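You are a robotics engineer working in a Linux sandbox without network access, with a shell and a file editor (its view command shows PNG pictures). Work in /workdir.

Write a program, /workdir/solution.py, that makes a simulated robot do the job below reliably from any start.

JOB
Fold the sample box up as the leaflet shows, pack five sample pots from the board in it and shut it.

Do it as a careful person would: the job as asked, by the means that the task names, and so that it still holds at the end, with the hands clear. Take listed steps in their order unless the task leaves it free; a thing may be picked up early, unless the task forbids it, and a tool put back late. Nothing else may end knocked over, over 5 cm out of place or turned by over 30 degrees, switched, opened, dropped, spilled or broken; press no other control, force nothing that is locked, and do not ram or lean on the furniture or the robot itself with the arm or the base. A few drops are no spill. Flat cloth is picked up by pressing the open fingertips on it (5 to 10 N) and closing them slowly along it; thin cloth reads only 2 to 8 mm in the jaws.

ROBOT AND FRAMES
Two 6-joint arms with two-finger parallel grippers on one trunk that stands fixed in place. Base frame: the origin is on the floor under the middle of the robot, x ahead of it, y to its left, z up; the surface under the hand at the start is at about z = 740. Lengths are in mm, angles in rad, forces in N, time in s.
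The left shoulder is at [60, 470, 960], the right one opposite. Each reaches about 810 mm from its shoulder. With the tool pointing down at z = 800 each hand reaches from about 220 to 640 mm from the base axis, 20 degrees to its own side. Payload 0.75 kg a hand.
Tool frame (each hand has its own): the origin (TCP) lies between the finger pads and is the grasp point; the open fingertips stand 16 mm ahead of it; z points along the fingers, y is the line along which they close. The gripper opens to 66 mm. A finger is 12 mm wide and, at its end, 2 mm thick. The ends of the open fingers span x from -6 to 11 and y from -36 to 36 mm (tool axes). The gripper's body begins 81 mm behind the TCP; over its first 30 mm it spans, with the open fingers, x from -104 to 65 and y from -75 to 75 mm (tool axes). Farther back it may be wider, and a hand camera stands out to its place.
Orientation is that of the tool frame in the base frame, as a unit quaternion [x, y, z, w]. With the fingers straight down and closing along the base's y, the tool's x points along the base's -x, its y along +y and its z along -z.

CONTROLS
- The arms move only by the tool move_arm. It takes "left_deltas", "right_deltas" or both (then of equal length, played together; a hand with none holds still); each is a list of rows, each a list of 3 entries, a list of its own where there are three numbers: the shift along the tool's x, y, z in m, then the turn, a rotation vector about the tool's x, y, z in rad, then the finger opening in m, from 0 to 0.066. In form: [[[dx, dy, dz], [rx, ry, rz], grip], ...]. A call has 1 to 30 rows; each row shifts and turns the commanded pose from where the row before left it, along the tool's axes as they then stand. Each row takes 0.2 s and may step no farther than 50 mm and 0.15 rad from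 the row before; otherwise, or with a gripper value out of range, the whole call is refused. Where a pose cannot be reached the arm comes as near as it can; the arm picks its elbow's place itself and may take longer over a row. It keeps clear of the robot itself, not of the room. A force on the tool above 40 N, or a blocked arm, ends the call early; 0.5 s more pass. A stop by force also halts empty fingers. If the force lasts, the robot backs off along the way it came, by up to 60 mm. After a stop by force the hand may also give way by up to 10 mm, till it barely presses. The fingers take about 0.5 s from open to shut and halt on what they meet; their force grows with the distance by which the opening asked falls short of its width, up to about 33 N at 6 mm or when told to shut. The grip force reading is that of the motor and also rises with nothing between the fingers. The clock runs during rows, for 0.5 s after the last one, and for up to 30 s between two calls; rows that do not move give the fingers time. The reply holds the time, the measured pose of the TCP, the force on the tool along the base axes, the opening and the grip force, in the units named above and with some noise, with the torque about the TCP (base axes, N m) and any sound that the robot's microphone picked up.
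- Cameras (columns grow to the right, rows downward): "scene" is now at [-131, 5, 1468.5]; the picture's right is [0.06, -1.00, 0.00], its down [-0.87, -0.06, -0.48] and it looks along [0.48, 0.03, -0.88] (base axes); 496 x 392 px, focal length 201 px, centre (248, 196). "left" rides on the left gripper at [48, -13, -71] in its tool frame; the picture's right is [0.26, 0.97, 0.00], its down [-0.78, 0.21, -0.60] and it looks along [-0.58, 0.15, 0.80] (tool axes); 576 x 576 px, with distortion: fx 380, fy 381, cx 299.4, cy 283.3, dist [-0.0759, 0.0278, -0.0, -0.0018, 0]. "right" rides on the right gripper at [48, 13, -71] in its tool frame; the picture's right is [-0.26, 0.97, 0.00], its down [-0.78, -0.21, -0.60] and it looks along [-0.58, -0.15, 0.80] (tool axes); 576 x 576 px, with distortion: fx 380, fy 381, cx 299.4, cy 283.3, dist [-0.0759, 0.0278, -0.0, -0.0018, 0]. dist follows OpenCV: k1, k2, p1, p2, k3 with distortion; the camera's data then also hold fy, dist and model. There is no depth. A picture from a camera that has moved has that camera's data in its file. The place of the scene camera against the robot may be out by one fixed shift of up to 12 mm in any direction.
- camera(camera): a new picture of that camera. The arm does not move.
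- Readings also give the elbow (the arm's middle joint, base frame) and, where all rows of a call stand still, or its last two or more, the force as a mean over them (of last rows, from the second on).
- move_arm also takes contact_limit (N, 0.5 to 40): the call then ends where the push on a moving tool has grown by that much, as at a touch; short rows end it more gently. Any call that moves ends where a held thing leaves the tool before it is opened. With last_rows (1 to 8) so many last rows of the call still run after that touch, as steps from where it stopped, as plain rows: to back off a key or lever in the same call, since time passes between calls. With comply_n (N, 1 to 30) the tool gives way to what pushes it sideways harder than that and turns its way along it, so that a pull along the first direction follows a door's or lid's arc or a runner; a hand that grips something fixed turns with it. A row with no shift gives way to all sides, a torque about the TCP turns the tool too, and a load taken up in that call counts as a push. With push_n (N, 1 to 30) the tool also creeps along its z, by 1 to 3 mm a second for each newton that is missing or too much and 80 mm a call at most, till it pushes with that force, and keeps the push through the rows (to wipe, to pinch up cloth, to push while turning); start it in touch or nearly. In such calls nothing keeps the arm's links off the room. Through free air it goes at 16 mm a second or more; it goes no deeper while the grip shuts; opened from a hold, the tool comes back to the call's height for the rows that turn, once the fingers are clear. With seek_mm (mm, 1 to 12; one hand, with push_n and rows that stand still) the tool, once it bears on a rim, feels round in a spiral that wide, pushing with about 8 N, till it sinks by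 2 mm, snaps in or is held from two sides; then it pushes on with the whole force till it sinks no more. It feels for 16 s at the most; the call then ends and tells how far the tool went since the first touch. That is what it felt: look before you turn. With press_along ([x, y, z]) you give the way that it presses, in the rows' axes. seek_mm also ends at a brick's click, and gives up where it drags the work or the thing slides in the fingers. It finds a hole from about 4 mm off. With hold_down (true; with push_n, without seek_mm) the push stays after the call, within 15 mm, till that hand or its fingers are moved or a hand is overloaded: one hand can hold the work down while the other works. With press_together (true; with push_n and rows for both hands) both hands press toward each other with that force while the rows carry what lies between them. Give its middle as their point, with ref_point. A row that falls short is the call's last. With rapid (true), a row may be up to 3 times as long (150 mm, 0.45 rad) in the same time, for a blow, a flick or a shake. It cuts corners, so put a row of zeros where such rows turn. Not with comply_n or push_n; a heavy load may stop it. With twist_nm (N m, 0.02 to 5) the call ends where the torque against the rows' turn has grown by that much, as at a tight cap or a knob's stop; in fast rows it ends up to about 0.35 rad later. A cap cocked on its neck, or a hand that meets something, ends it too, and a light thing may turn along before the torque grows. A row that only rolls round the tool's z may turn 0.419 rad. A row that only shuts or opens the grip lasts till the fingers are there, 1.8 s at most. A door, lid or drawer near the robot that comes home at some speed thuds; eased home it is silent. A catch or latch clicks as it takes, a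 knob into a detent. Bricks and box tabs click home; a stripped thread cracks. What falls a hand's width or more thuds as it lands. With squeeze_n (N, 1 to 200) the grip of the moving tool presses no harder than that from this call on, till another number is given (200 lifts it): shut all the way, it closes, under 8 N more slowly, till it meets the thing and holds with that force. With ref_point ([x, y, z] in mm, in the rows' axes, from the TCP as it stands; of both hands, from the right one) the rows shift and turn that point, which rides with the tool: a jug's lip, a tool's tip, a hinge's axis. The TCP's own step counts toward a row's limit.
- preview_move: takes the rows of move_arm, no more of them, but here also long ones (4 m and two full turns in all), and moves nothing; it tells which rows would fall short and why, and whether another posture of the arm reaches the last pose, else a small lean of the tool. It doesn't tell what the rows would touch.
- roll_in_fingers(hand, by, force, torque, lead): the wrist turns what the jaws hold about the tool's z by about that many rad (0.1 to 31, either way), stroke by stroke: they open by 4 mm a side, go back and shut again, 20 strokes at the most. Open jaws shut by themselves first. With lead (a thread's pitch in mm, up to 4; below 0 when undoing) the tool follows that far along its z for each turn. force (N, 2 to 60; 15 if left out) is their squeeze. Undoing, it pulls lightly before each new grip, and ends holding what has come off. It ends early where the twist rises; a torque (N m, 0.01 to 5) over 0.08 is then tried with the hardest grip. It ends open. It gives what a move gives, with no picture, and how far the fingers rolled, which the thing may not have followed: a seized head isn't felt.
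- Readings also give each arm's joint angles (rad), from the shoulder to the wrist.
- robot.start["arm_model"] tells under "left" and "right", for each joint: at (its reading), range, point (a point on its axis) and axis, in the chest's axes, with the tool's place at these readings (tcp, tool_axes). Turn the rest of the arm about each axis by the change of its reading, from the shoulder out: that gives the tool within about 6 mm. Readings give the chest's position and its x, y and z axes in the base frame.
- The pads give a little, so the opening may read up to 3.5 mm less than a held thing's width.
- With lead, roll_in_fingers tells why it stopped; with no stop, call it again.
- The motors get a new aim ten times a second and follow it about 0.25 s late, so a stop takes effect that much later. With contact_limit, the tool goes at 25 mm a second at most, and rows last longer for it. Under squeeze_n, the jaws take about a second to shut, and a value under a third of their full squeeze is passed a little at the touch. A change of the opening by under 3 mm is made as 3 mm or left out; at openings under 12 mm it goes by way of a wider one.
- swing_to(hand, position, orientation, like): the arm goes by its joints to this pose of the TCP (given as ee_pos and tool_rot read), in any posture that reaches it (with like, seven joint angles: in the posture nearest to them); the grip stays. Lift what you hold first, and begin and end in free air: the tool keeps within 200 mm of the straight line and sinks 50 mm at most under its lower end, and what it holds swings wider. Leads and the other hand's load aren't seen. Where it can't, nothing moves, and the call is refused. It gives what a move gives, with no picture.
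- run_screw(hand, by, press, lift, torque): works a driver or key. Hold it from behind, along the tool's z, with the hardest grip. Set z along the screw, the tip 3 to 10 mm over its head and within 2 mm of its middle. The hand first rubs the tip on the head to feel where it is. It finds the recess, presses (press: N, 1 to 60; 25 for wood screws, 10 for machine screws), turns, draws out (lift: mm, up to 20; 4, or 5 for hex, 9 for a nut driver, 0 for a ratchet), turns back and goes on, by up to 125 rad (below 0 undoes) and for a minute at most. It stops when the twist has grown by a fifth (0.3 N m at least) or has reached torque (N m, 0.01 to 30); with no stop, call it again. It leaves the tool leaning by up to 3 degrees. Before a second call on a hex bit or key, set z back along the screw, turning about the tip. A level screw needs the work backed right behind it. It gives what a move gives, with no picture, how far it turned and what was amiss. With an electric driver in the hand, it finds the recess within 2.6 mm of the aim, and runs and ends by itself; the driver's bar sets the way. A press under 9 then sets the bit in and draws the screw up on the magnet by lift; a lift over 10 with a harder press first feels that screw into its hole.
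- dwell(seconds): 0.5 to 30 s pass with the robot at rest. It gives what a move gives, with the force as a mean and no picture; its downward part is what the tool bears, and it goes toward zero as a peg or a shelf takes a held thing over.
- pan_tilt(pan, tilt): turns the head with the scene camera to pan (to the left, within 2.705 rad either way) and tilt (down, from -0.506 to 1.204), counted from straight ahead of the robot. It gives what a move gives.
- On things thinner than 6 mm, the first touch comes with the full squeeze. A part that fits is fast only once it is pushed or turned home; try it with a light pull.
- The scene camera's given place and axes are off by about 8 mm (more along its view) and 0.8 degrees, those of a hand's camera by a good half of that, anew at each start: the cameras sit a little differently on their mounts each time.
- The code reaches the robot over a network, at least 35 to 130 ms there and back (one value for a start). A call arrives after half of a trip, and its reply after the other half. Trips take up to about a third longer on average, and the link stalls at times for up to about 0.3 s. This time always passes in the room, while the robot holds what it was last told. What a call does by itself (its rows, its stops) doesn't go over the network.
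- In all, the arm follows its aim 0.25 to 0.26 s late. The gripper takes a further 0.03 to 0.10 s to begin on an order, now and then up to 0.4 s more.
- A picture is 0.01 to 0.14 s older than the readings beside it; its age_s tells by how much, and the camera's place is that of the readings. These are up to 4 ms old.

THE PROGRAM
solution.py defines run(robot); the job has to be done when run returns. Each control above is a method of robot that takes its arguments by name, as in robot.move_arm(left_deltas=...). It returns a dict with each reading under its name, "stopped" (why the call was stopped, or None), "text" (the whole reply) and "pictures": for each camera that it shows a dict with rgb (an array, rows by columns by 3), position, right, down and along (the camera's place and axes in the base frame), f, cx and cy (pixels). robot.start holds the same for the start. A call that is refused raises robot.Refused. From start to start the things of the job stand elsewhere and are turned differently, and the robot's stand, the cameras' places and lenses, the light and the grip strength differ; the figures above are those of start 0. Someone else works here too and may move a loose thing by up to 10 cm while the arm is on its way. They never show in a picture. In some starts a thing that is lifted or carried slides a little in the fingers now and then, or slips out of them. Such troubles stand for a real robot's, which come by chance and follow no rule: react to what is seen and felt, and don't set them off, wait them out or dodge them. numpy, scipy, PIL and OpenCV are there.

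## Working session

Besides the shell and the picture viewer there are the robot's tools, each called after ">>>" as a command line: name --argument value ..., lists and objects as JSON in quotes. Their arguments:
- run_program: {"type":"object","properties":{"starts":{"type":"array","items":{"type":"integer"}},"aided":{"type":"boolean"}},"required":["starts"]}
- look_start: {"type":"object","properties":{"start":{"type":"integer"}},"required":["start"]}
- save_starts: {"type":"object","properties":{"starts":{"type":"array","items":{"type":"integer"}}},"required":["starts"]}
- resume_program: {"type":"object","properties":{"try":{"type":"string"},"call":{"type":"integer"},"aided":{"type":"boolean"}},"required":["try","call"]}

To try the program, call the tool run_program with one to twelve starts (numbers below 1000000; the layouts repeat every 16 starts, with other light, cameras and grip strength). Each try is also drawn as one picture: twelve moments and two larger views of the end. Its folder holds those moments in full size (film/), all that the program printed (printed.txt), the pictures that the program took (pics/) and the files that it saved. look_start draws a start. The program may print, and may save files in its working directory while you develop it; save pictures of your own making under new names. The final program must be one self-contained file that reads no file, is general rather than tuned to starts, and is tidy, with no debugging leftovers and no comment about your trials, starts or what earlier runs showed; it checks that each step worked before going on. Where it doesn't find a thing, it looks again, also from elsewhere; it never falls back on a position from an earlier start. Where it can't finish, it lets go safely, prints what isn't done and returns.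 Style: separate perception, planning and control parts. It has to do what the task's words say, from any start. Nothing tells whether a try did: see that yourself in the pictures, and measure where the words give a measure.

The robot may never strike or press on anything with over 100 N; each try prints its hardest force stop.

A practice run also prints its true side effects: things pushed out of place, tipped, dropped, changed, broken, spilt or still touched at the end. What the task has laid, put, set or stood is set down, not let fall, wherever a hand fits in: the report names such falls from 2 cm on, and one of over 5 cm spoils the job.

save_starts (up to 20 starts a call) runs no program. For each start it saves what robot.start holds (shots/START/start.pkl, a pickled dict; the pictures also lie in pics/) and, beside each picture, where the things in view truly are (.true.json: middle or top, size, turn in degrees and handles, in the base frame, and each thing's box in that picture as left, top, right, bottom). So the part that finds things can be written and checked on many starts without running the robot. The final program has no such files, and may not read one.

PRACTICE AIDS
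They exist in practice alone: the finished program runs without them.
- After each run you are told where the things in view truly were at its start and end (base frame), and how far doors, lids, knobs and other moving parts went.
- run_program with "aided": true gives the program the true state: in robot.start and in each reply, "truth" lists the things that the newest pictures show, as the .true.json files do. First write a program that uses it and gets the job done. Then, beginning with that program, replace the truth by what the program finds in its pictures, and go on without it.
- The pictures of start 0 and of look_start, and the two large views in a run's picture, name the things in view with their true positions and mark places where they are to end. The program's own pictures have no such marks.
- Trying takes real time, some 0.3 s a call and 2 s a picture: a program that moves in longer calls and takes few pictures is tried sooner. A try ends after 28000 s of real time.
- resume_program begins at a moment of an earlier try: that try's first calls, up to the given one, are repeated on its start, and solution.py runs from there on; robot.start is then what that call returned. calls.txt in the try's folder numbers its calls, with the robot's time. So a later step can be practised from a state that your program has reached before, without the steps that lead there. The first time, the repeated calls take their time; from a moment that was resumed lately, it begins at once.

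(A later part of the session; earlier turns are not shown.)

View /workdir/tmp/a.png

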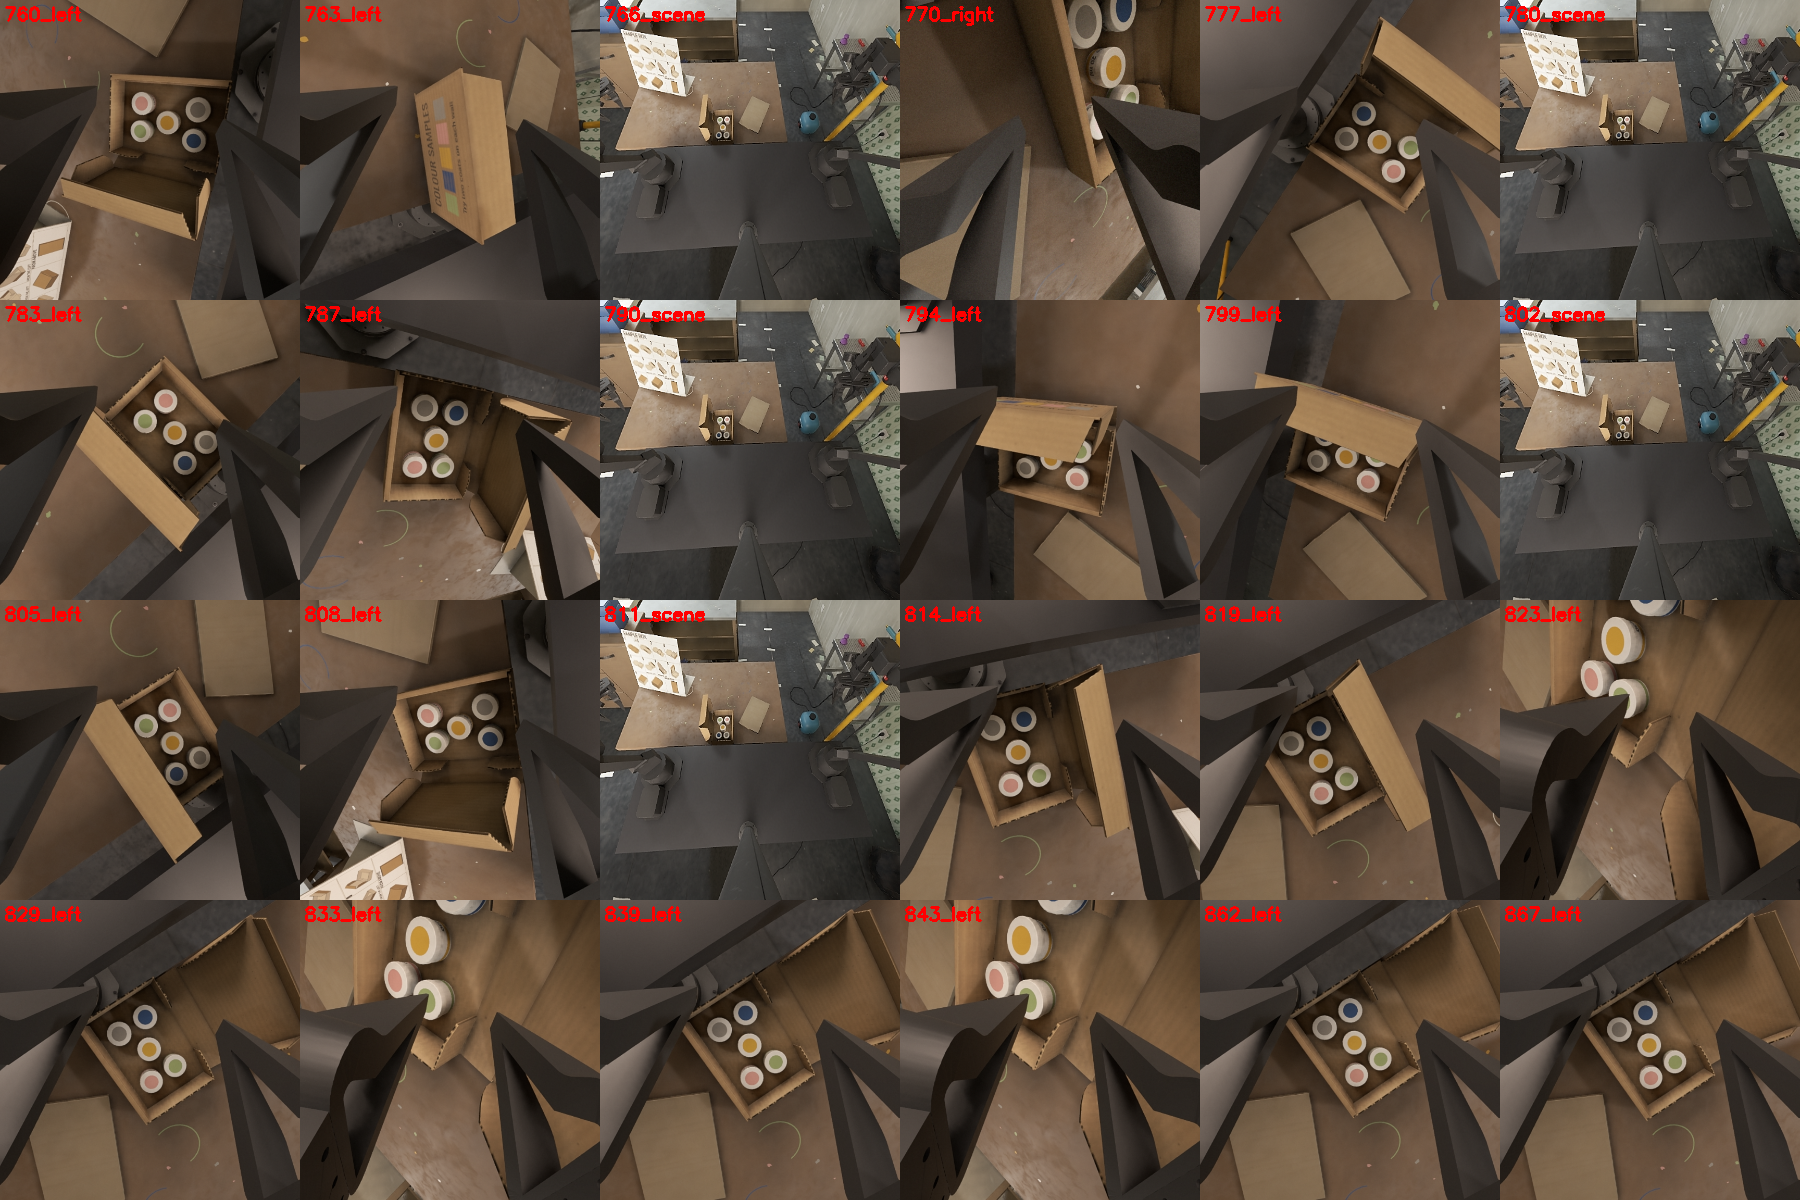

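```bash
cd /workdir && grep -n "^def \|^class " src/c_plan.py | tr '\n' ';' | cut -c1-5000; echo; awk '/^def lid_creased/,/^# =====/' src/c_plan.py | head -150
```

```text
10:def joint_room(joints):;19:def ball_room(balls, world, touching=(), leading=()):;33:def room_between(balls, others):;40:def park_joints(hand):;45:def plan_travel(hand, start, goal, gap, world, others, laden=False):;88:def leaning(hand, points, lean, roll):;94:def plan_view(hand, seat, points, distance, world, others, near, taken=()):;122:class Way:;140:class Plan:;149:def on_flap(radius, angle, inward=0.0):;155:def level_tilt(gap, clear=0.0):;160:def seating(flip, lean, beyond=6.0):;170:def pumping(length, flip, lean, lifts):;193:def firming(hand, crease):;199:def forking(length, flip, lean):;215:def swinging(radius, start, end, flip, lean, gap=0.0):;220:def creasing(start, behind, points, flip, lean):;243:def rest_angle(peak):;249:def flap_ways(name):;270:def ear_ways(name, again):;320:def raising(flip, lean):;341:def twisting(flip, lean):;359:def rolling(flip, lean):;382:def front_ways():;394:def wall_ways(name, angle=80.0, tip=0.0):;410:def drag_ways():;419:def grip_ways(box):;425:def lid_shape(box):;431:def holding(flip, lean, shapes):;439:def bending(flip, lean, start, peak, end):;451:def lifting_lid(flip, lean):;465:def back_ways(slope, angle):;479:def rock_ways(slope, angle, back):;488:def lid_top(slope, along):;495:def tuck_ways():;518:def lid_creased(box):;523:def lid_ways(creased):;564:def hold_spots(way):;568:def plan_hold(hand, world, way, others):;594:def rim_room(world, stages):;600:def bracing_room(hand, places):;607:def partner_room(plan, world, others):;617:def choose(ways, world, enough=np.inf, hands=HANDS):;658:def thinned(points, spacing):;664:def laid_out(points, places):;669:def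 place_gaps(places, place):;674:class Floor:;764:def reach_table(ways):;780:def reach_at(ways, places, hands=HANDS):;798:def supply_room(world, places):;804:def best_station(floor, world, agenda, tries=60):;843:def plan_slide(world, path, spent=()):;860:def plan_station(world, agenda, snags=()):;879:class Step:;931:def flap_step(name, angle, needs=()):;959:class Carry:;969:def pot_grips(gap):;975:def pack_ways():;982:def rate_grips(hand, foot, gap, world):;994:def plan_carry(hand, world, start, goal):;1004:def free_stops(world):;1015:def plan_packing(world):;

def lid_creased(box):
    return box.angles['back wall'] + box.angles['lid'] > 78


@functools.cache
def lid_ways(creased):
    """Ways for the hand behind: one finger sweeps back wall and lid over, and the other ends as a stop behind the wall.

    The wall has to stand before the wings come down on the ears. So the lid is bent from low down, and a lid that is
    creased already is not touched till the wall stands."""
    ways, walls, bent = [], ramp(40, 90, 5), (0, 33, 85)
    if creased:
        points, tilts = polyline([(0, 150, 38), (0, 100, 38), (0, 75.5, 42), (0, 75.5, 55), bent], 5), 42
        gaps = np.clip((82 - points[:, 1]) / cosd(tilts), 8, FULL_GAP)
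    else:
        rising = np.r_[vectors(0, [235, 225, 210], [100, 102, 105]), PANELS['back wall'].frame.out(on_flap(170, walls))]
        sliding, bending = ramp(rising[-1], (0, 75.5, 87), 14), ramp((0, 75.5, 87), bent, 5)
        points = np.r_[rising, sliding, bending]
        tilts = np.interp(range(len(points)), len(rising) - 1 + np.array([0, len(sliding)]), [20, 42])
        gaps = np.interp(range(len(points)), [0, len(rising) - 1], [20, FULL_GAP])
    behind = vectors(0, [79, 76, 74] + [73.5] * 7, np.r_[[40] * 4, ramp(40, 25, 2.5)])
    _, across, up = (lid_top(np.r_[[28] * 4, ramp(28, 5, 4)], 54) - behind).T
    for flip, lean in itertools.product((1, -1), LID_LEANS):
        sweep = Stroke.of_tip(points, hand_rot(90, tilts, lean, flip), gaps, -flip)
        stop = Stroke.of_tip(behind, hand_rot(90, np.degrees(np.arctan2(up, -across)), lean, flip),
                             np.hypot(across, up), flip)
        strokes = {'descend': sweep[[0] * 5].shifted(vectors(0, 0, np.linspace(100, 0, 5))), 'sweep': sweep + stop[:4],
                   'hold': stop[3:], 'leave': stop[3].onward(12 * Y, 4) + stop[3].shifted(12 * Y).onward(70 * Z, 18)}
        ways.append(Way(strokes, (), ({}, {'back wall': 90}, SHUT), cost=abs(lean) / 5, leading=LID,
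                        partners=tuck_ways()))
    return tuple(ways)


SHUT = dict.fromkeys(LID, 90.0)
LID_OPEN = [{'back wall': wall, 'lid': lid, 'lid flap': 62.0}
            for wall, lid in ((41.0, 2.0), (51.0, 24.0), (51.0, 48.0))]
BACK_PEAK, SOFT_LEVER, LID_LEANS = 94.0, 540.0, (0, -15, 15, -28, 28)
LID_REACH = PANELS['lid flap'].crease[1] - PANELS['back wall'].crease[1]
LYING, STANDING, LIFTED, TAUT = 10, 33, (22, 23, 24), 4
POSTURES = [{'base': base, 'back wall': wall, 'lid': 0.0} for base, wall in ((0.0, 40.0), (0.0, 20.0), (37.0, 0.0))]
UPRIGHT, ROCKED = POSTURES[0], POSTURES[-1]
HOLD_SPOTS = {'rear of base': grid(np.arange(-48, 49, 12), [22, 35, 48], [CARD]),
              'middle of base': grid(np.arange(-60, 61, 15), [-22, -8, 6, 20], [CARD])}
HOLD_LEANS, HOLD_ROLLS = (0, 15, 25, 30, 35, 40, 45), np.arange(-180, 180, 30)


def hold_spots(way):
    return np.concatenate([spots for name, spots in HOLD_SPOTS.items() if name in way.held_on])


def plan_hold(hand, world, way, others):
    """The best pose in which a hand can press the box on the table while the other hand takes its way, and its room."""
    spots = hold_spots(way)
    spot, lean, roll = grid(np.arange(len(spots)), HOLD_LEANS, HOLD_ROLLS).T
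    spots = spots[spot.astype(int)]
    points = world.box.frame.out(spots)
    poses = Stroke.of_tip(points, leaning(hand, points, lean, roll))
    joints = solve_arm(hand, poses.tcp, poses.rot)
    spare = np.minimum(joint_room(joints), AMPLE)
    cost = lean / 8 + np.linalg.norm(spots, axis=1) / 40 + np.abs(joints[:, 5])
    order, best, least = np.argsort(cost - spare), (None, -np.inf), -np.inf
    order = order[spare[order] >= 0]
    for left in np.split(order, np.arange(120, len(order), 120)):
        for stage in (*way.stages, None):
            left = left[(spare[left] >= 0) & (spare[left] - cost[left] > least)]
            if len(left):
                balls = Arm(hand, joints[left]).balls(0.0)
                room = (room_between(balls, others) if stage is None
                        else ball_room(balls, world.bent(stage), way.held_on))
                spare[left] = np.minimum(spare[left], room)
        for number in left[spare[left] >= 0]:
            if spare[number] - cost[number] > least:
                best, least = (poses[int(number)], spare[number]), spare[number] - cost[number] + 1
    return best


def rim_room(world, stages):
    """The mm that the moving panels have to spare from the other things while they pass through these stages."""
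    rim = swept(world.box, stages)
    return min(solid.distance(rim).min() for solid in world.fixtures()) - BODY_MARGIN if len(rim) else np.inf


def bracing_room(hand, places):
    """What an arm is worth as a stop for the box at these places: it gives way most readily by turning at its base."""
    x, y = (SHOULDER[hand][:2] - places[..., :2]).T
    lever = x * cosd(places[..., 2]) + y * sind(places[..., 2])
    return np.maximum(AMPLE * (1 - (lever / SOFT_LEVER) ** 2), 1)


def partner_room(plan, world, others):
    """The mm that the hand with this plan has to spare, from the other arm as well."""
    if plan is None:
        return -np.inf
    path = plan.way.outline.placed(world.box.frame)
    balls = Arm(plan.hand, solve_arm(plan.hand, path.tcp, path.rot)).balls(path.gap)
    return min(plan.merit + plan.way.cost, room_between(balls, others).min() + HAND_MARGIN / 2,
               bracing_room(plan.hand, world.box.place))


def choose(ways, world, enough=np.inf, hands=HANDS):
    """The best plan that these ways offer where the box now is, or the first with enough room, or None."""
    ranked, box_room = [], rim_room(world, ways[0].stages)
    for way, hand in itertools.product(ways, hands) if box_room >= 0 else ():
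        path = way.outline.placed(world.box.frame)
        joints = solve_arm(hand, path.tcp, path.rot)
        off_table = TABLE.distance(path.tip[path.tip[:, 2] < TABLE_Z + 5])
        spare = min(joint_room(joints).min(), box_room, AMPLE, *-3 * off_table)
        if spare >= 0 and np.abs(np.diff(joints, axis=0)).max() < np.pi:
            ranked.append((spare - way.cost, spare, way, hand, joints))
    best, partners = None, {}
    for merit, spare, way, hand, joints in sorted(ranked, key=lambda entry: -entry[0]):
        if best and (best.merit >= merit or best.merit + best.way.cost >= enough):
            break
        whole = way.whole.placed(world.box.frame)
        spare = min(spare, joint_room(solve_arm(hand, whole.tcp, whole.rot)).min() + GOOD_ROOM)
        balls, hold = Arm(hand, joints).balls(way.outline.gap), None
        for stage in way.stages if spare >= 0 else ():
            spare = min(spare, ball_room(balls, world.bent(stage), way.touching, way.leading).min())
        if way.held_on and spare >= 0:
            hold, hold_room = plan_hold(OTHER[hand], world, way, balls)
            spare = min(spare, hold_room)
        if way.partners and spare >= 0:
            if hand not in partners:
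                partners[hand] = choose(way.partners, world, enough, [OTHER[hand]])
            spare = min(spare, partner_room(partners[hand], world, balls[-8:-4]), bracing_room(hand, world.box.place))
        if spare >= 0 and (not best or spare - way.cost > best.merit):
            best = Plan(way, hand, spare - way.cost, hold, partners.get(hand))
    return best


# ======================================================================================================================
```

```bash
cd /workdir && cp solution.py tmp/solution_r142.py && ./mk.sh dev/full.py && sed -n 486,516p src/c_plan.py && sed -n 875,957p src/c_plan.py
```

```text
def lid_top(slope, along):
    """A point on the outside of the lid, so far from its hinge, while the back wall stands."""
    return vectors(0, 74 - along * cosd(slope) + CARD / 2 * sind(slope),
                   50.7 + along * sind(slope) + CARD / 2 * cosd(slope))


@functools.cache
def tuck_ways():
    """Ways for the hand in front: it keeps the box from sliding, then takes the lid's edge and tucks the flap in."""
    ways = []
    for (tilt, gap, inmost), flip, lean in itertools.product(((-25, 35, 104), (-15, 40, 97)), (1, -1), LID_LEANS):
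        def fork(points, tilts=tilt, gaps=gap):
            return Stroke.of_tip(points, hand_rot(90, tilts, lean, flip), gaps, flip)

        edge = inmost + 26
        around = polyline([(0, -84, 38), (0, -102, 60), (0, -102, 150), (0, -24, 178)], 14)
        slopes = ramp(50, 25, 2.5)
        pressed = fork(lid_top(np.array([12, 9, 7, 5, 3.5, 2, 1, 0.5]), 121), gaps=52)
        strokes = {'descend': fork(polyline([(0, -92, 110), (0, -86, 38), (0, -77, 36)], 15), -38),
                   'around': fork(around, np.interp(range(len(around)), [3, 9], [-38, tilt])),
                   'take': fork(np.r_[[(0, -16, 164)], lid_top(slopes, edge - (slopes - 25) / 5)]),
                   'push': fork(lid_top(np.linspace(25, 21, 9), np.linspace(edge, inmost, 9))),
                   'tuck': fork(lid_top(ramp(21, 11, 2), inmost + np.array([0, 0, 1, 2, 3]))),
                   'slip': fork(lid_top(np.array([14, 17, 17, 16, 15, 15]), np.linspace(inmost + 3, 121, 6)),
                                gaps=np.linspace(gap + 4, 52, 6)),
                   'press': pressed, 'leave': pressed.onward(20 * Z, 4) + pressed.shifted(20 * Z).onward(60 * Z, 20)}
        ways.append(Way(strokes, FRONT, ({'back wall': 90, 'lid': 65},), cost=abs(lean) / 5, leading=LID))
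    return tuple(ways)

    return None


@dataclass
class Step:
    """A step of the job: the panels that it moves, the angles at which it leaves them, and the least that will do.

    The steps that it needs have to hold while it is done."""
    name: str
    kind: str
    panels: tuple
    result: dict
    least: dict
    needs: tuple = ()

    def method(self, box):
        """A flap that lies on the table has to be prised up before the box can be rocked by it."""
        return 'flap' if self.kind == 'rock' and box.rocked and box.angles['lid flap'] < 50 else self.kind

    def ways(self, box):
        for_panel, method = {'flap': flap_ways, 'wall': wall_ways}, self.method(box)
        if method in for_panel:
            return for_panel[method](self.panels[0])
        if method == 'ear':
            return ear_ways(self.panels[0], box.angles[self.panels[0]] > 70)
        if method == 'back':
            return back_ways(*lid_shape(box))
        if method == 'rock':
            return rock_ways(*lid_shape(box), self.result['base'] > 0)
        if method == 'lid':
            return lid_ways(lid_creased(box))
        return {'front': front_ways, 'pots': pack_ways}[method]()

    def traps(self, world):
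        """Whether the step would leave the lid raised where it stands in the way of every hold on the box."""
        after = world.bent(self.result)
        holds = (choose(ways, after, GOOD_ROOM) for ways in grip_ways(after.box))
        return (self.result.get('back wall') == UPRIGHT['back wall']
                and not any(hold and hold.merit + hold.way.cost >= GOOD_ROOM for hold in holds))

    def doubts(self):
        """For each panel that has to be looked for if the step goes wrong, the most that its angle can then be."""
        return {name: min(self.result[name] + (70 if name == 'lid flap' else 45), 112)
                for name in self.panels if self.kind != 'lid'}

    def guesses(self):
        """The shapes of the box to choose from after the step. A lid that is not tucked in springs open."""
        if self.kind == 'lid':
            return *LID_OPEN, SHUT
        return POSTURES if set(self.panels) & set(LID) else ({},)

    def holds(self, box):
        angles = {**box.angles, 'back crease': box.angles['base'] + box.angles['back wall']}
        return all(angles[name] >= least for name, least in self.least.items())


def flap_step(name, angle, needs=()):
    return Step(name, 'flap', (name,), {name: angle}, {name: angle - 15}, needs)


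ON_ITS_LID = (Step('back wall', 'back', (*LID[:2], 'lid flap'), {**UPRIGHT, 'lid flap': 0.0}, {'back crease': 30}),
              Step('lid flap', 'rock', ('lid flap',), {**ROCKED, 'lid flap': 66.0}, {'base': 20, 'lid flap': 51}))
FOLDING = [[flap_step(name, 86.0) for name in SIDES],
           [Step(name, 'ear', (name,), {name: 86.0, PANELS[name].parent: 80.0}, {name: 84 if 'back' in name else 76})
            for name in PANELS if 'ear' in name],
           [Step(f'{name} upright', 'wall', (name,), {name: 85.0}, {name: 78}) for name in SIDES],
           [Step('front wall', 'front', ('front wall', 'inner wall'), ROLLED, dict.fromkeys(FRONT[:3], 78))],
           [ON_ITS_LID[0]], [replace(ON_ITS_LID[1], needs=ON_ITS_LID[:1])],
           [flap_step(name, 100.0, ON_ITS_LID) for name in LID if 'wing' in name],
           [Step('base down', 'rock', ('lid flap',), {**UPRIGHT, 'lid flap': 66.0}, {'back wall': 30}, ON_ITS_LID)]]
PACKING = [[Step('pots', 'pots', (), {}, {})]]
CLOSING = [[Step('lid', 'lid', ('back wall', 'lid', 'lid flap'), SHUT, {'back wall': 80, 'lid': 80})]]


# ======================================================================================================================
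# Planning: the pots
# ======================================================================================================================

POT_SPOTS = np.array([(-52, 27), (52, 27), (0, 0), (-52, -27), (52, -27)], float)
GRIP_HEADINGS, GRIP_LEANS = np.arange(-180, 180, 15.0), np.array([0.0, -12, 12, -24, 24, -34, 34])
GRIP_HEIGHT, HOVER, NEAR, RELEASE_GAP = 18.0, 80.0, 26.0, 49.0
```

>>> run_program --starts '[215,225]' --aided true

```text
start 215: the program ran to its end; ended at 1586 s after 684 calls; force stops 1, the hardest at 43 N; side effects: none; picture: runs/143_start215/film.png
truly, at the start (base frame, mm): sample box middle [404.0, 277.0, 741.0], turned -96.0 degrees; sample pot middle [378.0, 3.0, 761.0], turned -148.0 degrees; sample box inside top [405.0, 277.0, 743.0], turned -96.0 degrees; sample pot middle [453.0, -127.0, 761.0], turned -97.0 degrees; sample pot middle [453.0, -37.0, 761.0], turned -114.0 degrees; sample pot middle [528.0, -77.0, 761.0], turned -80.0 degrees; sample pot middle [378.0, -87.0, 761.0], turned -131.0 degrees; board middle [434.0, -72.0, 744.0], turned -118.0 degrees; sample box front wall middle [305.0, 288.0, 741.0], turned to -0.0 degrees (shut 90.0, open 0.0); sample box right side middle [389.0, 151.0, 741.0], turned to 0.0 degrees (shut 90.0, open 0.0); sample box right front ear middle [290.0, 163.0, 741.0], turned to -0.0 degrees (shut 90.0, open 0.0); sample box wall top middle [278.0, 291.0, 741.0], turned to -0.0 degrees (shut 90.0, open 0.0); sample box inner wall middle [250.0, 294.0, 741.0], turned to -0.0 degrees (shut 90.0, open 0.0); sample box back wall middle [502.0, 266.0, 741.0], turned to -0.0 degrees (shut 90.0, open 0.0); sample box right back ear middle [487.0, 141.0, 741.0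], turned to 0.0 degrees (shut 90.0, open 0.0); sample box left side middle [418.0, 402.0, 741.0], turned to 0.0 degrees (shut 90.0, open 0.0)
truly, at the end (base frame, mm): sample box middle [336.0, 145.0, 741.0], turned 0.0 degrees; work light switch middle [300.0, -673.0, 1104.0], turned to -10.0 degrees (shut -10.0, open 10.0); work light head middle [302.0, -700.0, 1293.0], turned to 35.0 degrees (shut -45.0, open 45.0)
truly, parts that move: sample box front wall turns from 90 (shut) to 0 (open) degrees: -0 at the start, -0.2 to 90.8 on the way, 89.4 at the end; sample box right side turns from 90 (shut) to 0 (open) degrees: 0 at the start, 0 to 142.9 on the way, 89.4 at the end; sample box right front ear turns from 90 (shut) to 0 (open) degrees: -0 at the start, -14.3 to 140.9 on the way, 89.6 at the end; sample box wall top turns from 90 (shut) to 0 (open) degrees: -0 at the start, -0 to 98.4 on the way, 83.3 at the end; sample box inner wall turns from 90 (shut) to 0 (open) degrees: -0 at the start, -0.3 to 109.3 on the way, 95.9 at the end; sample box back wall turns from 90 (shut) to 0 (open) degrees: -0 at the start, -0.8 to 90.5 on the way, 87.5 at the end; sample box right back ear turns from 90 (shut) to 0 (open) degrees: 0 at the start, -14.5 to 144.8 on the way, 89.4 at the end; sample box left side turns from 90 (shut) to 0 (open) degrees: 0 at the start, 0 to 145.1 on the way, 89.4 at the end
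16 done 3 troubles [] 1724s

start 225: the program ran to its end; ended at 1841 s after 767 calls; force stops 1, the hardest at 40 N; side effects: none; picture: runs/143_start225/film.png
truly, at the start (base frame, mm): sample box middle [315.0, 135.0, 741.0], turned -98.0 degrees; sample pot middle [314.0, -292.0, 761.0], turned -177.0 degrees; sample box inside top [316.0, 135.0, 743.0], turned -98.0 degrees; sample pot middle [412.0, -152.0, 761.0], turned 115.0 degrees; sample pot middle [322.0, -141.0, 761.0], turned 132.0 degrees; sample pot middle [363.0, -222.0, 761.0], turned 149.0 degrees; sample pot middle [273.0, -211.0, 761.0], turned 166.0 degrees; sample box right side middle [297.0, 10.0, 741.0], turned to 0.0 degrees (shut 90.0, open 0.0); sample box right back ear middle [395.0, -3.0, 741.0], turned to 0.0 degrees (shut 90.0, open 0.0); sample box back wall middle [413.0, 122.0, 741.0], turned to -0.0 degrees (shut 90.0, open 0.0); sample box right lid wing middle [492.0, -6.0, 741.0], turned to 0.0 degrees (shut 90.0, open 0.0); sample box front wall middle [217.0, 149.0, 741.0], turned to -0.0 degrees (shut 90.0, open 0.0); sample box lid middle [505.0, 109.0, 741.0], turned to 0.0 degrees (shut 90.0, open 0.0); sample box left side middle [332.0, 260.0, 741.0], turned to 0.0 degrees (shut 90.0, open 0.0); sample box left back ear middle [429.0, 247.0, 741.0], turned to 0.0 degrees (shut 90.0, open 0.0); board middle [330.0, -199.0, 744.0], turned 145.0 degrees
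truly, at the end (base frame, mm): sample box inside top [433.0, 79.0, 743.0], turned 6.0 degrees; board middle [337.0, -209.0, 744.0], turned 141.0 degrees
truly, parts that move: sample box right side turns from 90 (shut) to 0 (open) degrees: 0 at the start, 0 to 143.2 on the way, 89.3 at the end; sample box right back ear turns from 90 (shut) to 0 (open) degrees: 0 at the start, -15.1 to 143.7 on the way, 89.5 at the end; sample box back wall turns from 90 (shut) to 0 (open) degrees: -0 at the start, -0.7 to 90.6 on the way, 87.5 at the end; sample box right lid wing turns from 90 (shut) to 0 (open) degrees: 0 at the start, 0 to 172 on the way, 101.5 at the end; sample box front wall turns from 90 (shut) to 0 (open) degrees: -0 at the start, -0.2 to 90.8 on the way, 89.5 at the end; sample box lid turns from 90 (shut) to 0 (open) degrees: 0 at the start, -1 to 92.9 on the way, 92.9 at the end; sample box left side turns from 90 (shut) to 0 (open) degrees: 0 at the start, 0 to 145.4 on the way, 89.7 at the end; sample box left back ear turns from 90 (shut) to 0 (open) degrees: 0 at the start, -21.1 to 147.6 on the way, 89.4 at the end
16 done 3 troubles [] 1996s
```

```bash
cd /workdir; pgrep -af p5.py; awk '{print $1}' tmp/p5_a.txt | sort | uniq -c; grep FAIL tmp/p5_a.txt; for s in 215 225; do echo ---- $s; grep -n "TROUBLE\|STOP" runs/143_start$s/out.txt; awk '/== pots/,0' runs/143_start$s/out.txt | cut -c1-170; done
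```

```text
     96 OK
---- 215
65:   TROUBLE the left back ear may not have stayed | 382,276,-101 
79:   STOP 197 move_arm stopped in row 17 (left hand): the force on the tool passed its limit at 43 N (the reading
80:   TROUBLE the left hand was stopped: stopped in row 17 (left hand): the force on the tool passed its limit at 43 N (the readings are from after the stop); the commanded pose is now the measured one | 378,280,-101 LFE:108
258:   STOP 538 move_arm stopped in row 4 (left hand): the held thing left the tool; the commanded pose is now the 
260:   TROUBLE the box is not where it was | 331,147,-1 
== pots call 657 t 1508 331,147,-1 
  plan lid left 15 0.0
== before lid call 657 t 1508 331,147,-1 
   fit 661 r 0 0.67 [-3.8  3.1  0.4] IW:-6
   fit 665 l 0 0.74 [-5.2  2.3  0.2] IW:-10
   swept | 336,143,-1 RBE:90 WT:83 BW:90 LID:59
   tuck [3.9 9.  0.3] | 337,146,-1 BW:86 LID:82 LF:92
   held [-2.9  2.8  3.5] | 337,146,-1 BW:88 LID:89 LF:90
   press [-3.  -4.2  2.9] | 337,146,-1 LID:92 LF:87
   fit 681 l 54 0.74 [-2.2  4.5 -0.1] LID:-7 RLW:-11 LS:+6 LBE:-7 LLW:-8
   seen 92.0 84.8 89.9 | 336,145,0 LBE:89
== lid call 681 t 1579 336,145,0 
---- 225
28:   STOP 96 move_arm stopped in row 18 (left hand): the force on the tool passed its limit at 40 N (the reading
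29:   TROUBLE the left hand was stopped: stopped in row 18 (left hand): the force on the tool passed its limit at 40 N (the readings are from after the stop); the commanded pose is now the measured one | 355,211,-101 RS:60
260:   TROUBLE a pot has moved | 424,76,-1 
353:   TROUBLE the lid may not have stayed | 433,81,7 
== pots call 706 t 1662 424,76,-1 
  plan lid left 10 0.0
== before lid call 706 t 1662 424,76,-1 
   fit 710 r 0 0.63 [-2.5 -0.8 -0.2] IW:-8
   fit 714 l 0 0.35 [ 3.3 -0.4 -0.3] WT:+7 IW:-9
   fit 714 l 40 0.54 [-30.    4.6  -0.2] WT:+8 IW:-8
   swept | 426,69,2 RBE:90 BW:91 LID:47 LBE:90
   tuck [ 2.6  1.4 11.4] | 429,80,5 BW:86 LID:78 LF:81
   tuck [ 4.3  2.7 10. ] | 431,82,6 LF:90
   tuck [4.2 5.5 1.5] | 432,83,7 LID:82 LF:92
   held [-5.1  4.7  8.4] | 433,83,6 BW:89 LF:94
   press [0.5 1.2 3.1] | 433,82,6 LID:90 LF:90
   fit 734 l 54 0.85 [-0.3  0.7 -0.6] WT:+11 IW:-7 RLW:-12 LLW:-10
   seen 88.4 91.3 90.0 | 433,81,7 IW:97
   TROUBLE the lid may not have stayed | 433,81,7 
   fit 739 l 54 0.42 [-0.5  6.9 -0.3] IW:-8 BW:-49 LID:-89 RLW:-12 LF:-26 LS:+6 LLW:-11
   fit 739 l 54 0.40 [-0.3  6.8 -0.4] WT:+6 IW:-8 BW:-37 LID:-68 RLW:-12 LF:-27 LS:+6 LLW:-9
   fit 739 l 54 0.39 [-1.1 13.3 -0.4] FW:-7 WT:+8 BW:-36 LID:-42 RLW:-11 LF:-27 LS:+6 LLW:-8
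   fit 739 l 54 0.85 [-0.1  1.4 -0.5] WT:+10 IW:-7 RLW:-11 LS:+6 LLW:-10
   found 90.0 90.0 90.0 | 433,81,7 
   station [ 432.9   82.4 -353.5] | 433,81,7 
  plan lid left 7 0.0
== before lid' call 742 t 1759 433,81,7 
   fit 746 r 0 0.75 [-3.3 -0.8 -0.2] IW:-7 RLW:-11 LLW:-10
   swept | 433,80,6 
   tuck [0.2 0.4 1.4] | 433,80,7 LID:92 LF:88
   held [-2.5  2.9  1.4] | 433,79,6 
   press [-0.2  0.9  2.6] | 433,79,6 
   fit 764 l 54 0.81 [1.8 2.6 0.5] WT:+9 IW:-7 LID:-6 RLW:-12 LLW:-10
   seen 91.5 87.0 89.9 | 433,78,6 
== lid call 764 t 1832 433,78,6 
```

```bash
cd /workdir && ls runs/142_start215 runs/142_start215/film; echo; sed -n '664,684p' runs/143_start215/calls.txt | awk '{printf "%s:%s(%.1f) ", $1,substr($4,1,4),$2-p; p=$2}'; echo; echo; sed -n '678,812p' runs/142_start215/calls.txt | awk '{printf "%s:%s(%.1f) ", $1,substr($4,1,4),$2-p; p=$2}'; echo; tail -22 runs/143_start215/log.txt | cut -c1-120; cat runs/142_start215/pics/736_left.json | head -30
```

```text
runs/142_start215:
calls.txt
film
film.png
pics
printed.txt
solution.py

runs/142_start215/film:
00_0s.png
01_90s.png
02_145s.png
03_295s.png
04_467s.png
05_755s.png
06_925s.png
07_1238s.png
08_1378s.png
09_1676s.png
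10_1760s.png
11_1906s.png

664:dwel(1522.1) 665:came(0.1) 666:move(2.2) 667:move(6.5) 668:move(3.0) 669:move(6.4) 670:move(3.4) 671:move(1.9) 672:move(3.4) 673:dwel(6.5) 674:move(2.3) 675:move(2.0) 676:move(1.9) 677:dwel(6.6) 678:move(5.8) 679:move(3.8) 680:dwel(1.0) 681:came(0.1) 682:swin(1.7) 683:swin(0.8) 684:move(5.0) 

678:dwel(1587.6) 679:came(0.1) 680:move(2.5) 681:move(6.6) 682:move(3.4) 683:move(6.4) 684:move(3.4) 685:move(2.0) 686:move(3.2) 687:swin(0.8) 688:move(3.0) 689:swin(0.7) 690:move(6.4) 691:move(2.4) 692:move(4.5) 693:dwel(1.2) 694:came(0.0) 695:move(8.3) 696:dwel(1.0) 697:came(0.1) 698:move(7.5) 699:dwel(1.1) 700:came(0.0) 701:move(4.8) 702:dwel(1.0) 703:came(0.0) 704:move(7.3) 705:dwel(1.0) 706:came(0.1) 707:move(8.5) 708:dwel(1.1) 709:came(0.0) 710:move(8.7) 711:swin(0.8) 712:dwel(1.0) 713:came(0.1) 714:swin(1.6) 715:move(2.9) 716:swin(0.8) 717:move(5.4) 718:move(6.4) 719:dwel(1.1) 720:came(0.0) 721:move(6.8) 722:dwel(1.0) 723:came(0.1) 724:move(5.8) 725:dwel(1.0) 726:came(0.1) 727:move(7.2) 728:move(1.1) 729:dwel(1.1) 730:came(0.0) 731:move(5.8) 732:dwel(1.0) 733:came(0.1) 734:move(8.7) 735:move(1.2) 736:dwel(1.0) 737:came(0.1) 738:swin(1.3) 739:swin(0.8) 740:move(1.8) 741:dwel(1.0) 742:came(0.0) 743:move(6.9) 744:dwel(1.0) 745:came(0.1) 746:move(5.8) 747:dwel(1.0) 748:came(0.1) 749:move(4.1) 750:dwel(1.1) 751:came(0.1) 752:move(5.6) 753:dwel(1.1) 754:came(0.0) 755:move(6.6) 756:dwel(1.0) 757:came(0.1) 758:swin(1.4) 759:swin(0.7) 760:move(1.8) 761:dwel(1.1) 762:came(0.0) 763:move(4.2) 764:swin(0.8) 765:dwel(1.0) 766:came(0.1) 767:move(4.1) 768:swin(0.7) 769:swin(0.8) 770:move(3.6) 771:dwel(1.0) 772:came(0.1) 773:move(4.1) 774:swin(0.8) 775:dwel(1.0) 776:came(0.1) 777:move(3.7) 778:swin(0.8) 779:swin(0.7) 780:move(3.6) 781:dwel(1.1) 782:came(0.0) 783:move(4.4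) 784:swin(0.7) 785:dwel(1.1) 786:came(0.0) 787:move(6.7) 788:swin(0.7) 789:move(2.0) 790:move(6.6) 791:move(2.6) 792:move(6.1) 793:move(3.4) 794:move(2.1) 795:move(3.3) 796:dwel(6.6) 797:move(2.2) 798:move(1.9) 799:move(2.0) 800:dwel(6.5) 801:move(6.2) 802:move(3.4) 803:dwel(1.1) 804:came(0.0) 805:swin(1.5) 806:swin(0.7) 807:move(1.3) 808:dwel(1.1) 809:came(0.1) 810:swin(3.1) 811:swin(0.7) 812:move(4.4) 
663 swing_to  0
664 dwell  0
665 camera  0
666 move_arm r [330.8  41.5 773.6] F[-3. -4.  2.] g36.6 7
667 move_arm l [336.2 246.5 812.2] F[-2.  5.  2.] g65.5 30
668 move_arm l [336.3 207.9 809.5] F[2. 2. 3.] g61.4 11
669 move_arm r [332.2  78.9 850.9] F[ 5.  8. -0.] g36.6 29
670 move_arm r [337.1  90.  818.4] F[4. 9. 0.] g34.0 14
671 move_arm l [332.9 199.6 794. ] F[-3.  3.  4.] g61.6 7
672 move_arm r [330.5  65.8 791.9] F[-3. -4.  3.] g52.0 14
673 dwell  0
674 move_arm r [332.5  66.4 871.7] F[ 0. -1. -3.] g51.8 8
675 move_arm l [332.  203.7 809.3] F[ 3. -2. -3.] g58.4 7
676 move_arm l [332.7 217.2 878.9] F[-0.  0. -3.] g58.4 7
677 dwell  0
678 move_arm r [ 258.2 -477.  1035.6] F[3. 1. 1.] g51.8 26
679 move_arm l [ 234.   120.6 1016.3] F[-3.  6. -2.] g66.0 15
680 dwell  0
681 camera  0
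682 swing_to  0
683 swing_to  0
684 move_arm l [ 217.6  598.7 1043.7] F[2. 2. 2.] g66.0 22
{"position": [277.6, 421.2, 1019.2], "right": [-0.2384, 0.9107, -0.3373], "down": [0.7774, 0.3872, 0.4956], "along": [0.582, -0.1441, -0.8003], "f": 380.0, "cx": 299.4, "cy": 283.3, "fy": 381.0, "dist": [-0.0759, 0.0278, -0.0, -0.0018, 0], "model": "radial", "age_s": 0.121}
```

```bash
cd /workdir && cat src/d_control.py; awk '/^def find_angles/,/^def [a-z_]*pot/' src/b_vision.py | head -120; awk '/^def find_pots/,/^class/' src/b_vision.py | head -60
```

```text
# ======================================================================================================================
# Control
# ======================================================================================================================

SAG = np.array([0.0, 2.1, 2.0, 6.0, 3.0, 0.0]) / 1000
FRICTION = np.array([0.3, 5.6, 4.5, 2.3, 3.3, 2.5]) / 1000
FRICTION_PER_LOAD = np.array([0.0, 1.0, 1.0, 5.0, 3.0, 0.0]) / 1000
ROW_SHIFT, ROW_TURN, ROW_JOINT, ROWS_PER_CALL, MOST_PAUSES, MOST_ERROR = 42.0, 0.14, 0.17, 30, 8, 9.0


@dataclass
class Servo:
    """What is known of one arm: the joint angles ordered and aimed at, and the way that each joint last went."""
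    ordered: np.ndarray
    aim: np.ndarray
    grip: float
    drift: np.ndarray = field(default_factory=lambda: np.zeros(6))


class Rig:
    """Moves the soft arms to true poses, allowing for their calibration, sag, friction and load."""

    def __init__(self, robot):
        self.robot, self.reading, self.clicks = robot, robot.start, 0
        self.calibration = first_calibrations(robot.start)
        self.servo = {hand: Servo(self.read_joints(hand), self.read_joints(hand), self.gap(hand)) for hand in HANDS}

    def forget_calibration(self):
        self.calibration = first_calibrations(self.robot.start)

    def read_joints(self, hand):
        return read_joints(self.reading, hand)

    def joints(self, hand):
        return self.read_joints(hand) + self.calibration[hand].joints

    def gap(self, hand):
        return read_gap(self.reading, hand)

    def balls(self, hand):
        return Arm(hand, self.joints(hand)).balls(self.gap(hand))[None]

    def force(self, hand):
        return np.array(self.reading[hand + '_ft_force'], float)

    def pose(self, hand, side=0):
        """Where the hand truly is, as a stroke of one pose."""
        arm, gap = Arm(hand, self.joints(hand)), self.gap(hand)
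        tip = arm.tcp + self.calibration[hand].shift + arm.rot @ fingertip(arm.rot, side, gap)
        return Stroke.of_tip(tip, arm.rot, gap, side, self.servo[hand].grip)

    def locate(self, hand, stroke):
        """Where the point of the hand truly is that the stroke's last pose has as its tip."""
        now = self.pose(hand)
        return now.tcp[0] + now.rot[0] @ stroke.rot[-1].T @ (stroke.tip[-1] - stroke.tcp[-1])

    def within_reach(self, hand, stroke):
        return joint_room(solve_arm(hand, stroke.tcp - self.calibration[hand].shift, stroke.rot)) > -15

    def follow(self, hand, stroke, **options):
        """Plays a stroke; tells whether it ran to its end."""
        calibration = self.calibration[hand]
        if not self.within_reach(hand, stroke).all():
            raise Trouble(f'a pose is beyond the reach of the {hand} arm')
        joints = solve_arm(hand, stroke.tcp - calibration.shift, stroke.rot)
        load = Arm(hand, joints).torques(stroke.tip - calibration.shift, stroke.force)
        return self.follow_joints(hand, joints, stroke.grip, load, **options)

    def follow_joints(self, hand, joints, grips, load=0.0, carrying=False, **options):
        """Unless a thing is being carried, it is no reason to stop that the fingers lose touch."""
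        servo, other = self.servo[hand], self.servo[OTHER[hand]]
        orders, grips = self.orders_for(hand, joints, load), np.broadcast_to(grips, len(joints))
        done, pauses = 0, 0
        while done < len(orders):
            rows, served, kept = [], [], other.ordered
            for number in range(done, len(orders)):
                more = self.rows_between(hand, servo.ordered, orders[number], grips[number])
                if len(rows) + len(more) > ROWS_PER_CALL and rows:
                    break
                rows, served = rows + more, served + [number] * len(more)
                servo.ordered, servo.grip = orders[number], float(grips[number])
            done = served[-1] + 1
            if not self.call('move_arm', **{hand + '_deltas': rows}, **options):
                row, pauses = re.search(r'row (\d+).*left the tool', self.reading['stopped']), pauses + 1
                if carrying or not row or pauses > MOST_PAUSES:
                    return False
                self.restore(OTHER[hand], kept)
                done = min(served[int(row[1]) - 1] + 1, len(orders) - 1)
        return True

    def orders_for(self, hand, joints, load):
        servo, aims = self.servo[hand], joints - self.calibration[hand].joints
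        weights = Arm(hand, joints).weight_torques()
        orders = aims + load / JOINT_STIFFNESS - SAG * weights
        for aim, order, weight in zip(aims, orders, weights):
            servo.drift, servo.aim = np.clip(servo.drift + (aim - servo.aim) / 0.004, -1, 1), aim
            order += servo.drift * (FRICTION + FRICTION_PER_LOAD * np.abs(weight))
        return np.clip(orders, JOINT_RANGE[:, 0] + 0.002, JOINT_RANGE[:, 1] - 0.002)

    def restore(self, hand, order):
        """Gives a hand back the order that a stop has taken from it."""
        servo = self.servo[hand]
        rows, servo.ordered = self.rows_between(hand, servo.ordered, order, servo.grip), order
        self.call('move_arm', **{hand + '_deltas': rows})

    @staticmethod
    def rows_between(hand, start, end, grip):
        for count in itertools.count(max(1, int(np.ceil(np.abs(end - start).max() / ROW_JOINT)))):
            arm = Arm(hand, np.linspace(start, end, count + 1))
            back = np.swapaxes(arm.rot[:-1], 1, 2)
            shifts, turns = rotate(back, np.diff(arm.tcp, axis=0)), to_rotvec(back @ arm.rot[1:])
            if np.linalg.norm(shifts, axis=1).max() <= ROW_SHIFT and np.linalg.norm(turns, axis=1).max() <= ROW_TURN:
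                return [[list(shift / 1000), list(by), float(grip) / 1000] for shift, by in zip(shifts, turns)]

    def call(self, control, **arguments):
        try:
            self.reading = getattr(self.robot, control)(**arguments)
        except self.robot.Refused as refusal:
            for hand in HANDS:
                self.lose_step(hand)
            raise Trouble(f'{control} was refused: {refusal}') from None
        self.clicks += str(self.reading.get('heard')).count('click')
        if self.reading['stopped']:
            for hand in HANDS:
                self.lose_step(hand)
        return not self.reading['stopped']

    def lose_step(self, hand):
        """After a stop the robot holds the arm where it is, without pushing; its aim is no longer known exactly."""
        self.servo[hand].ordered = self.read_joints(hand) - SAG * Arm(hand, self.joints(hand)).weight_torques()

    def regain_step(self, hand):
        """In free air, sets the robot's aim to the one on record, which rows can only change by steps."""
        arm = Arm(hand, self.servo[hand].ordered)
        with contextlib.suppress(Trouble):
            self.call('swing_to', hand=hand, position=arm.tcp.tolist(), like=list(self.reading[hand + '_joint angles']),
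                      orientation=Rotation.from_matrix(arm.rot).as_quat().tolist())

    def move(self, hand, stroke, **options):
        if not self.follow(hand, stroke, **options):
            raise Trouble(f'the {hand} hand was stopped: {self.reading["stopped"]}')

    def wait(self, seconds):
        self.call('dwell', seconds=seconds)

    def touch(self, hand, stroke):
        """Follows a stroke that ends on a level surface, and sets the hand's height by it; tells the error found."""
        calibration = self.calibration[hand]
        self.move(hand, stroke)
        error = self.locate(hand, stroke)[2] - stroke.tip[-1, 2]
        if abs(error) > MOST_ERROR:
            raise Trouble(f'the {hand} hand has not come down where it should')
        calibration.shift, self.servo[hand].aim = calibration.shift - Z * error, self.read_joints(hand)
        return error

    def press(self, hand, pose, newtons):
        """Feels for the level surface that the pose names, from just above it, and presses a fingertip on it."""
        calibration, shift = self.calibration[hand], self.calibration[hand].shift
        try:
            error = self.touch(hand, pose[[0] * 3].shifted(vectors(0, 0, [6, 3, 1])) + pose.pushing(-3 * Z))
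            error += self.touch(hand, pose[[0, 0]].pushing(-newtons * Z))
            if abs(error) > MOST_ERROR or self.force(hand)[2] < newtons / 4:
                raise Trouble(f'the {hand} hand does not press where it should')
        except Trouble:
            calibration.shift = shift
            raise

    def picture(self, camera):
        self.wait(0.5)
        reply = self.robot.camera(camera=camera)
        return View(camera, reply['pictures'][camera], self.reading, self.calibration)
def find_angles(sights, screens, in_doubt):
    """The angles of the panels in doubt, each given with the most that it can be, from views and the box in them.

    Each panel hangs on the one before it, and the first two are looked for together. An edge of a picture that the
    rest of the box accounts for tells nothing about them."""
    def accounted_for(view, box):
        sighting = Sighting(view, BoxShape(box, in_doubt), screens)
        clear = sighting.agreement() > 0.5
        return cKDTree(sighting.pixels()[clear])

    def support(angles):
        total = 0.0
        for (view, box), known in zip(sights, knowns):
            sighting = Sighting(view, BoxShape(box.bent(angles), names[len(angles):]), screens)
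            agreement = sighting.agreement()
            total += (agreement[moving[sighting.edges.part] & (known.query(sighting.pixels())[0] > 4)] - 0.6).sum()
        return total

    names, found, knowns = list(in_doubt), {}, [accounted_for(*sight) for sight in sights]
    moving = np.array([bool(set(names) & set(lineage(name))) for name in PANELS])
    for group in filter(None, (names[:2], names[2:])):
        tried = grid(*(np.arange(0, in_doubt[name], min(2.0 + len(group), 300 / PANELS[name].length))
                       for name in group))
        found = max(({**found, **dict(zip(group, angles))} for angles in tried), key=support)
    return found
def find_pots(view, middle, reach, foot, least=0.45):
    """The pots that stand at this height near a place, the clearest first."""
    eye = view.frame().origin
    step = max(2.0, np.linalg.norm(eye - vectors(*middle, TABLE_Z)) / 250)
    places = grid(around(middle[0], reach[0], step), around(middle[1], reach[1], step), [0.0])
    ratings = rate_places(view, PotShape([*middle, 0, foot]), places, 2 + step / 2)
    pots = []
    while ratings.max() > least and len(pots) < 2 * POT_COUNT:
        pot = PotShape([*places[np.argmax(ratings)], foot])
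        adjust([Sighting(view, pot)], [(pot.values, pot.values, (5, 5))], (4, 3))
        ratings[np.linalg.norm(places[:, :2] - pot.values[:2], axis=1) < 1.7 * POT_RADIUS] = -1
        pots.append(vectors(*pot.values[:2], TABLE_Z + foot))
    return pots


def board_shape(place):
    corners = vectors(*(np.array([(-1, -1), (1, -1), (1, 1), (-1, 1)]) * BOARD_HALF[:2]).T, 2 * BOARD_HALF[2])
    return Shape(place, Edges.of_outline(corners, 5, BOARD_TONE))


def find_board(view, pots):
    middle = np.median(pots, axis=0)
    shape = board_shape([*middle[:2], 0])
    places = grid(around(middle[0], 60, 6), around(middle[1], 60, 6), np.arange(0, 180, 3.0))
    inside = np.abs(rotate(turn(2, -places[:, 2:]), np.array(pots) - vectors(places[:, :1], places[:, 1:2], 0)))
    carried = (inside[..., :2] < np.array(BOARD_HALF[:2]) - POT_RADIUS / 2).all(-1).sum(-1)
    search(view, shape, places[carried == carried.max()], 6, 3)
    adjust([Sighting(view, shape, map(pot_solid, pots))], [(shape.values, shape.values, (4, 4, 2))], (2,))
    return shape.values


def refind_board(view, place):
    """The board stays where it was unless it shows clearly better somewhere near."""
    shape = board_shape(place)
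    before = search(view, shape, np.array([place]), 6, 3)
    after = search(view, shape, grid(around(place[0], 114, 6), around(place[1], 114, 6), around(place[2], 30, 3)), 6, 3)
    return shape.values if after > before + 0.1 else place


def find_leaflet(view):
    """The place of the leaflet, which faces the robot, or None."""
    shape = Shape([600, 400, -90], Edges.of_outline(LEAFLET_SHEET, 8, WHITE_TONE))
    places = grid(np.arange(300, 950, 16.0), np.arange(-800, 800, 16.0), np.arange(-150, -29, 5.0))
    if search(view, shape, places, 16, 5) < 0.4:
        return None
    adjust([Sighting(view, shape)], [(shape.values, shape.values, (10, 10, 4))], (3, 2))
    return shape.values


def find_world(view, box):
    """The things around the blank, or None if the pots on their board do not show."""
    pots = find_pots(view, *SEARCHED, 2 * BOARD_HALF[2], 0.5)[:POT_COUNT]
    return World(box, find_board(view, pots), find_leaflet(view), pots) if len(pots) > 2 else None


def fit_box(view, box, screens, reaches=(12, 8, 5, 3), in_doubt=()):
    """Fits a box that is nearly right to a view, and tells how well the view bears it out, from 0 to 1."""
    shape = BoxShape(box, in_doubt)
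    sighting = Sighting(view, shape, screens)
    doubts = [6, 6, 2] + [4 * (angle > 10) for angle in box.angles.values()]
```

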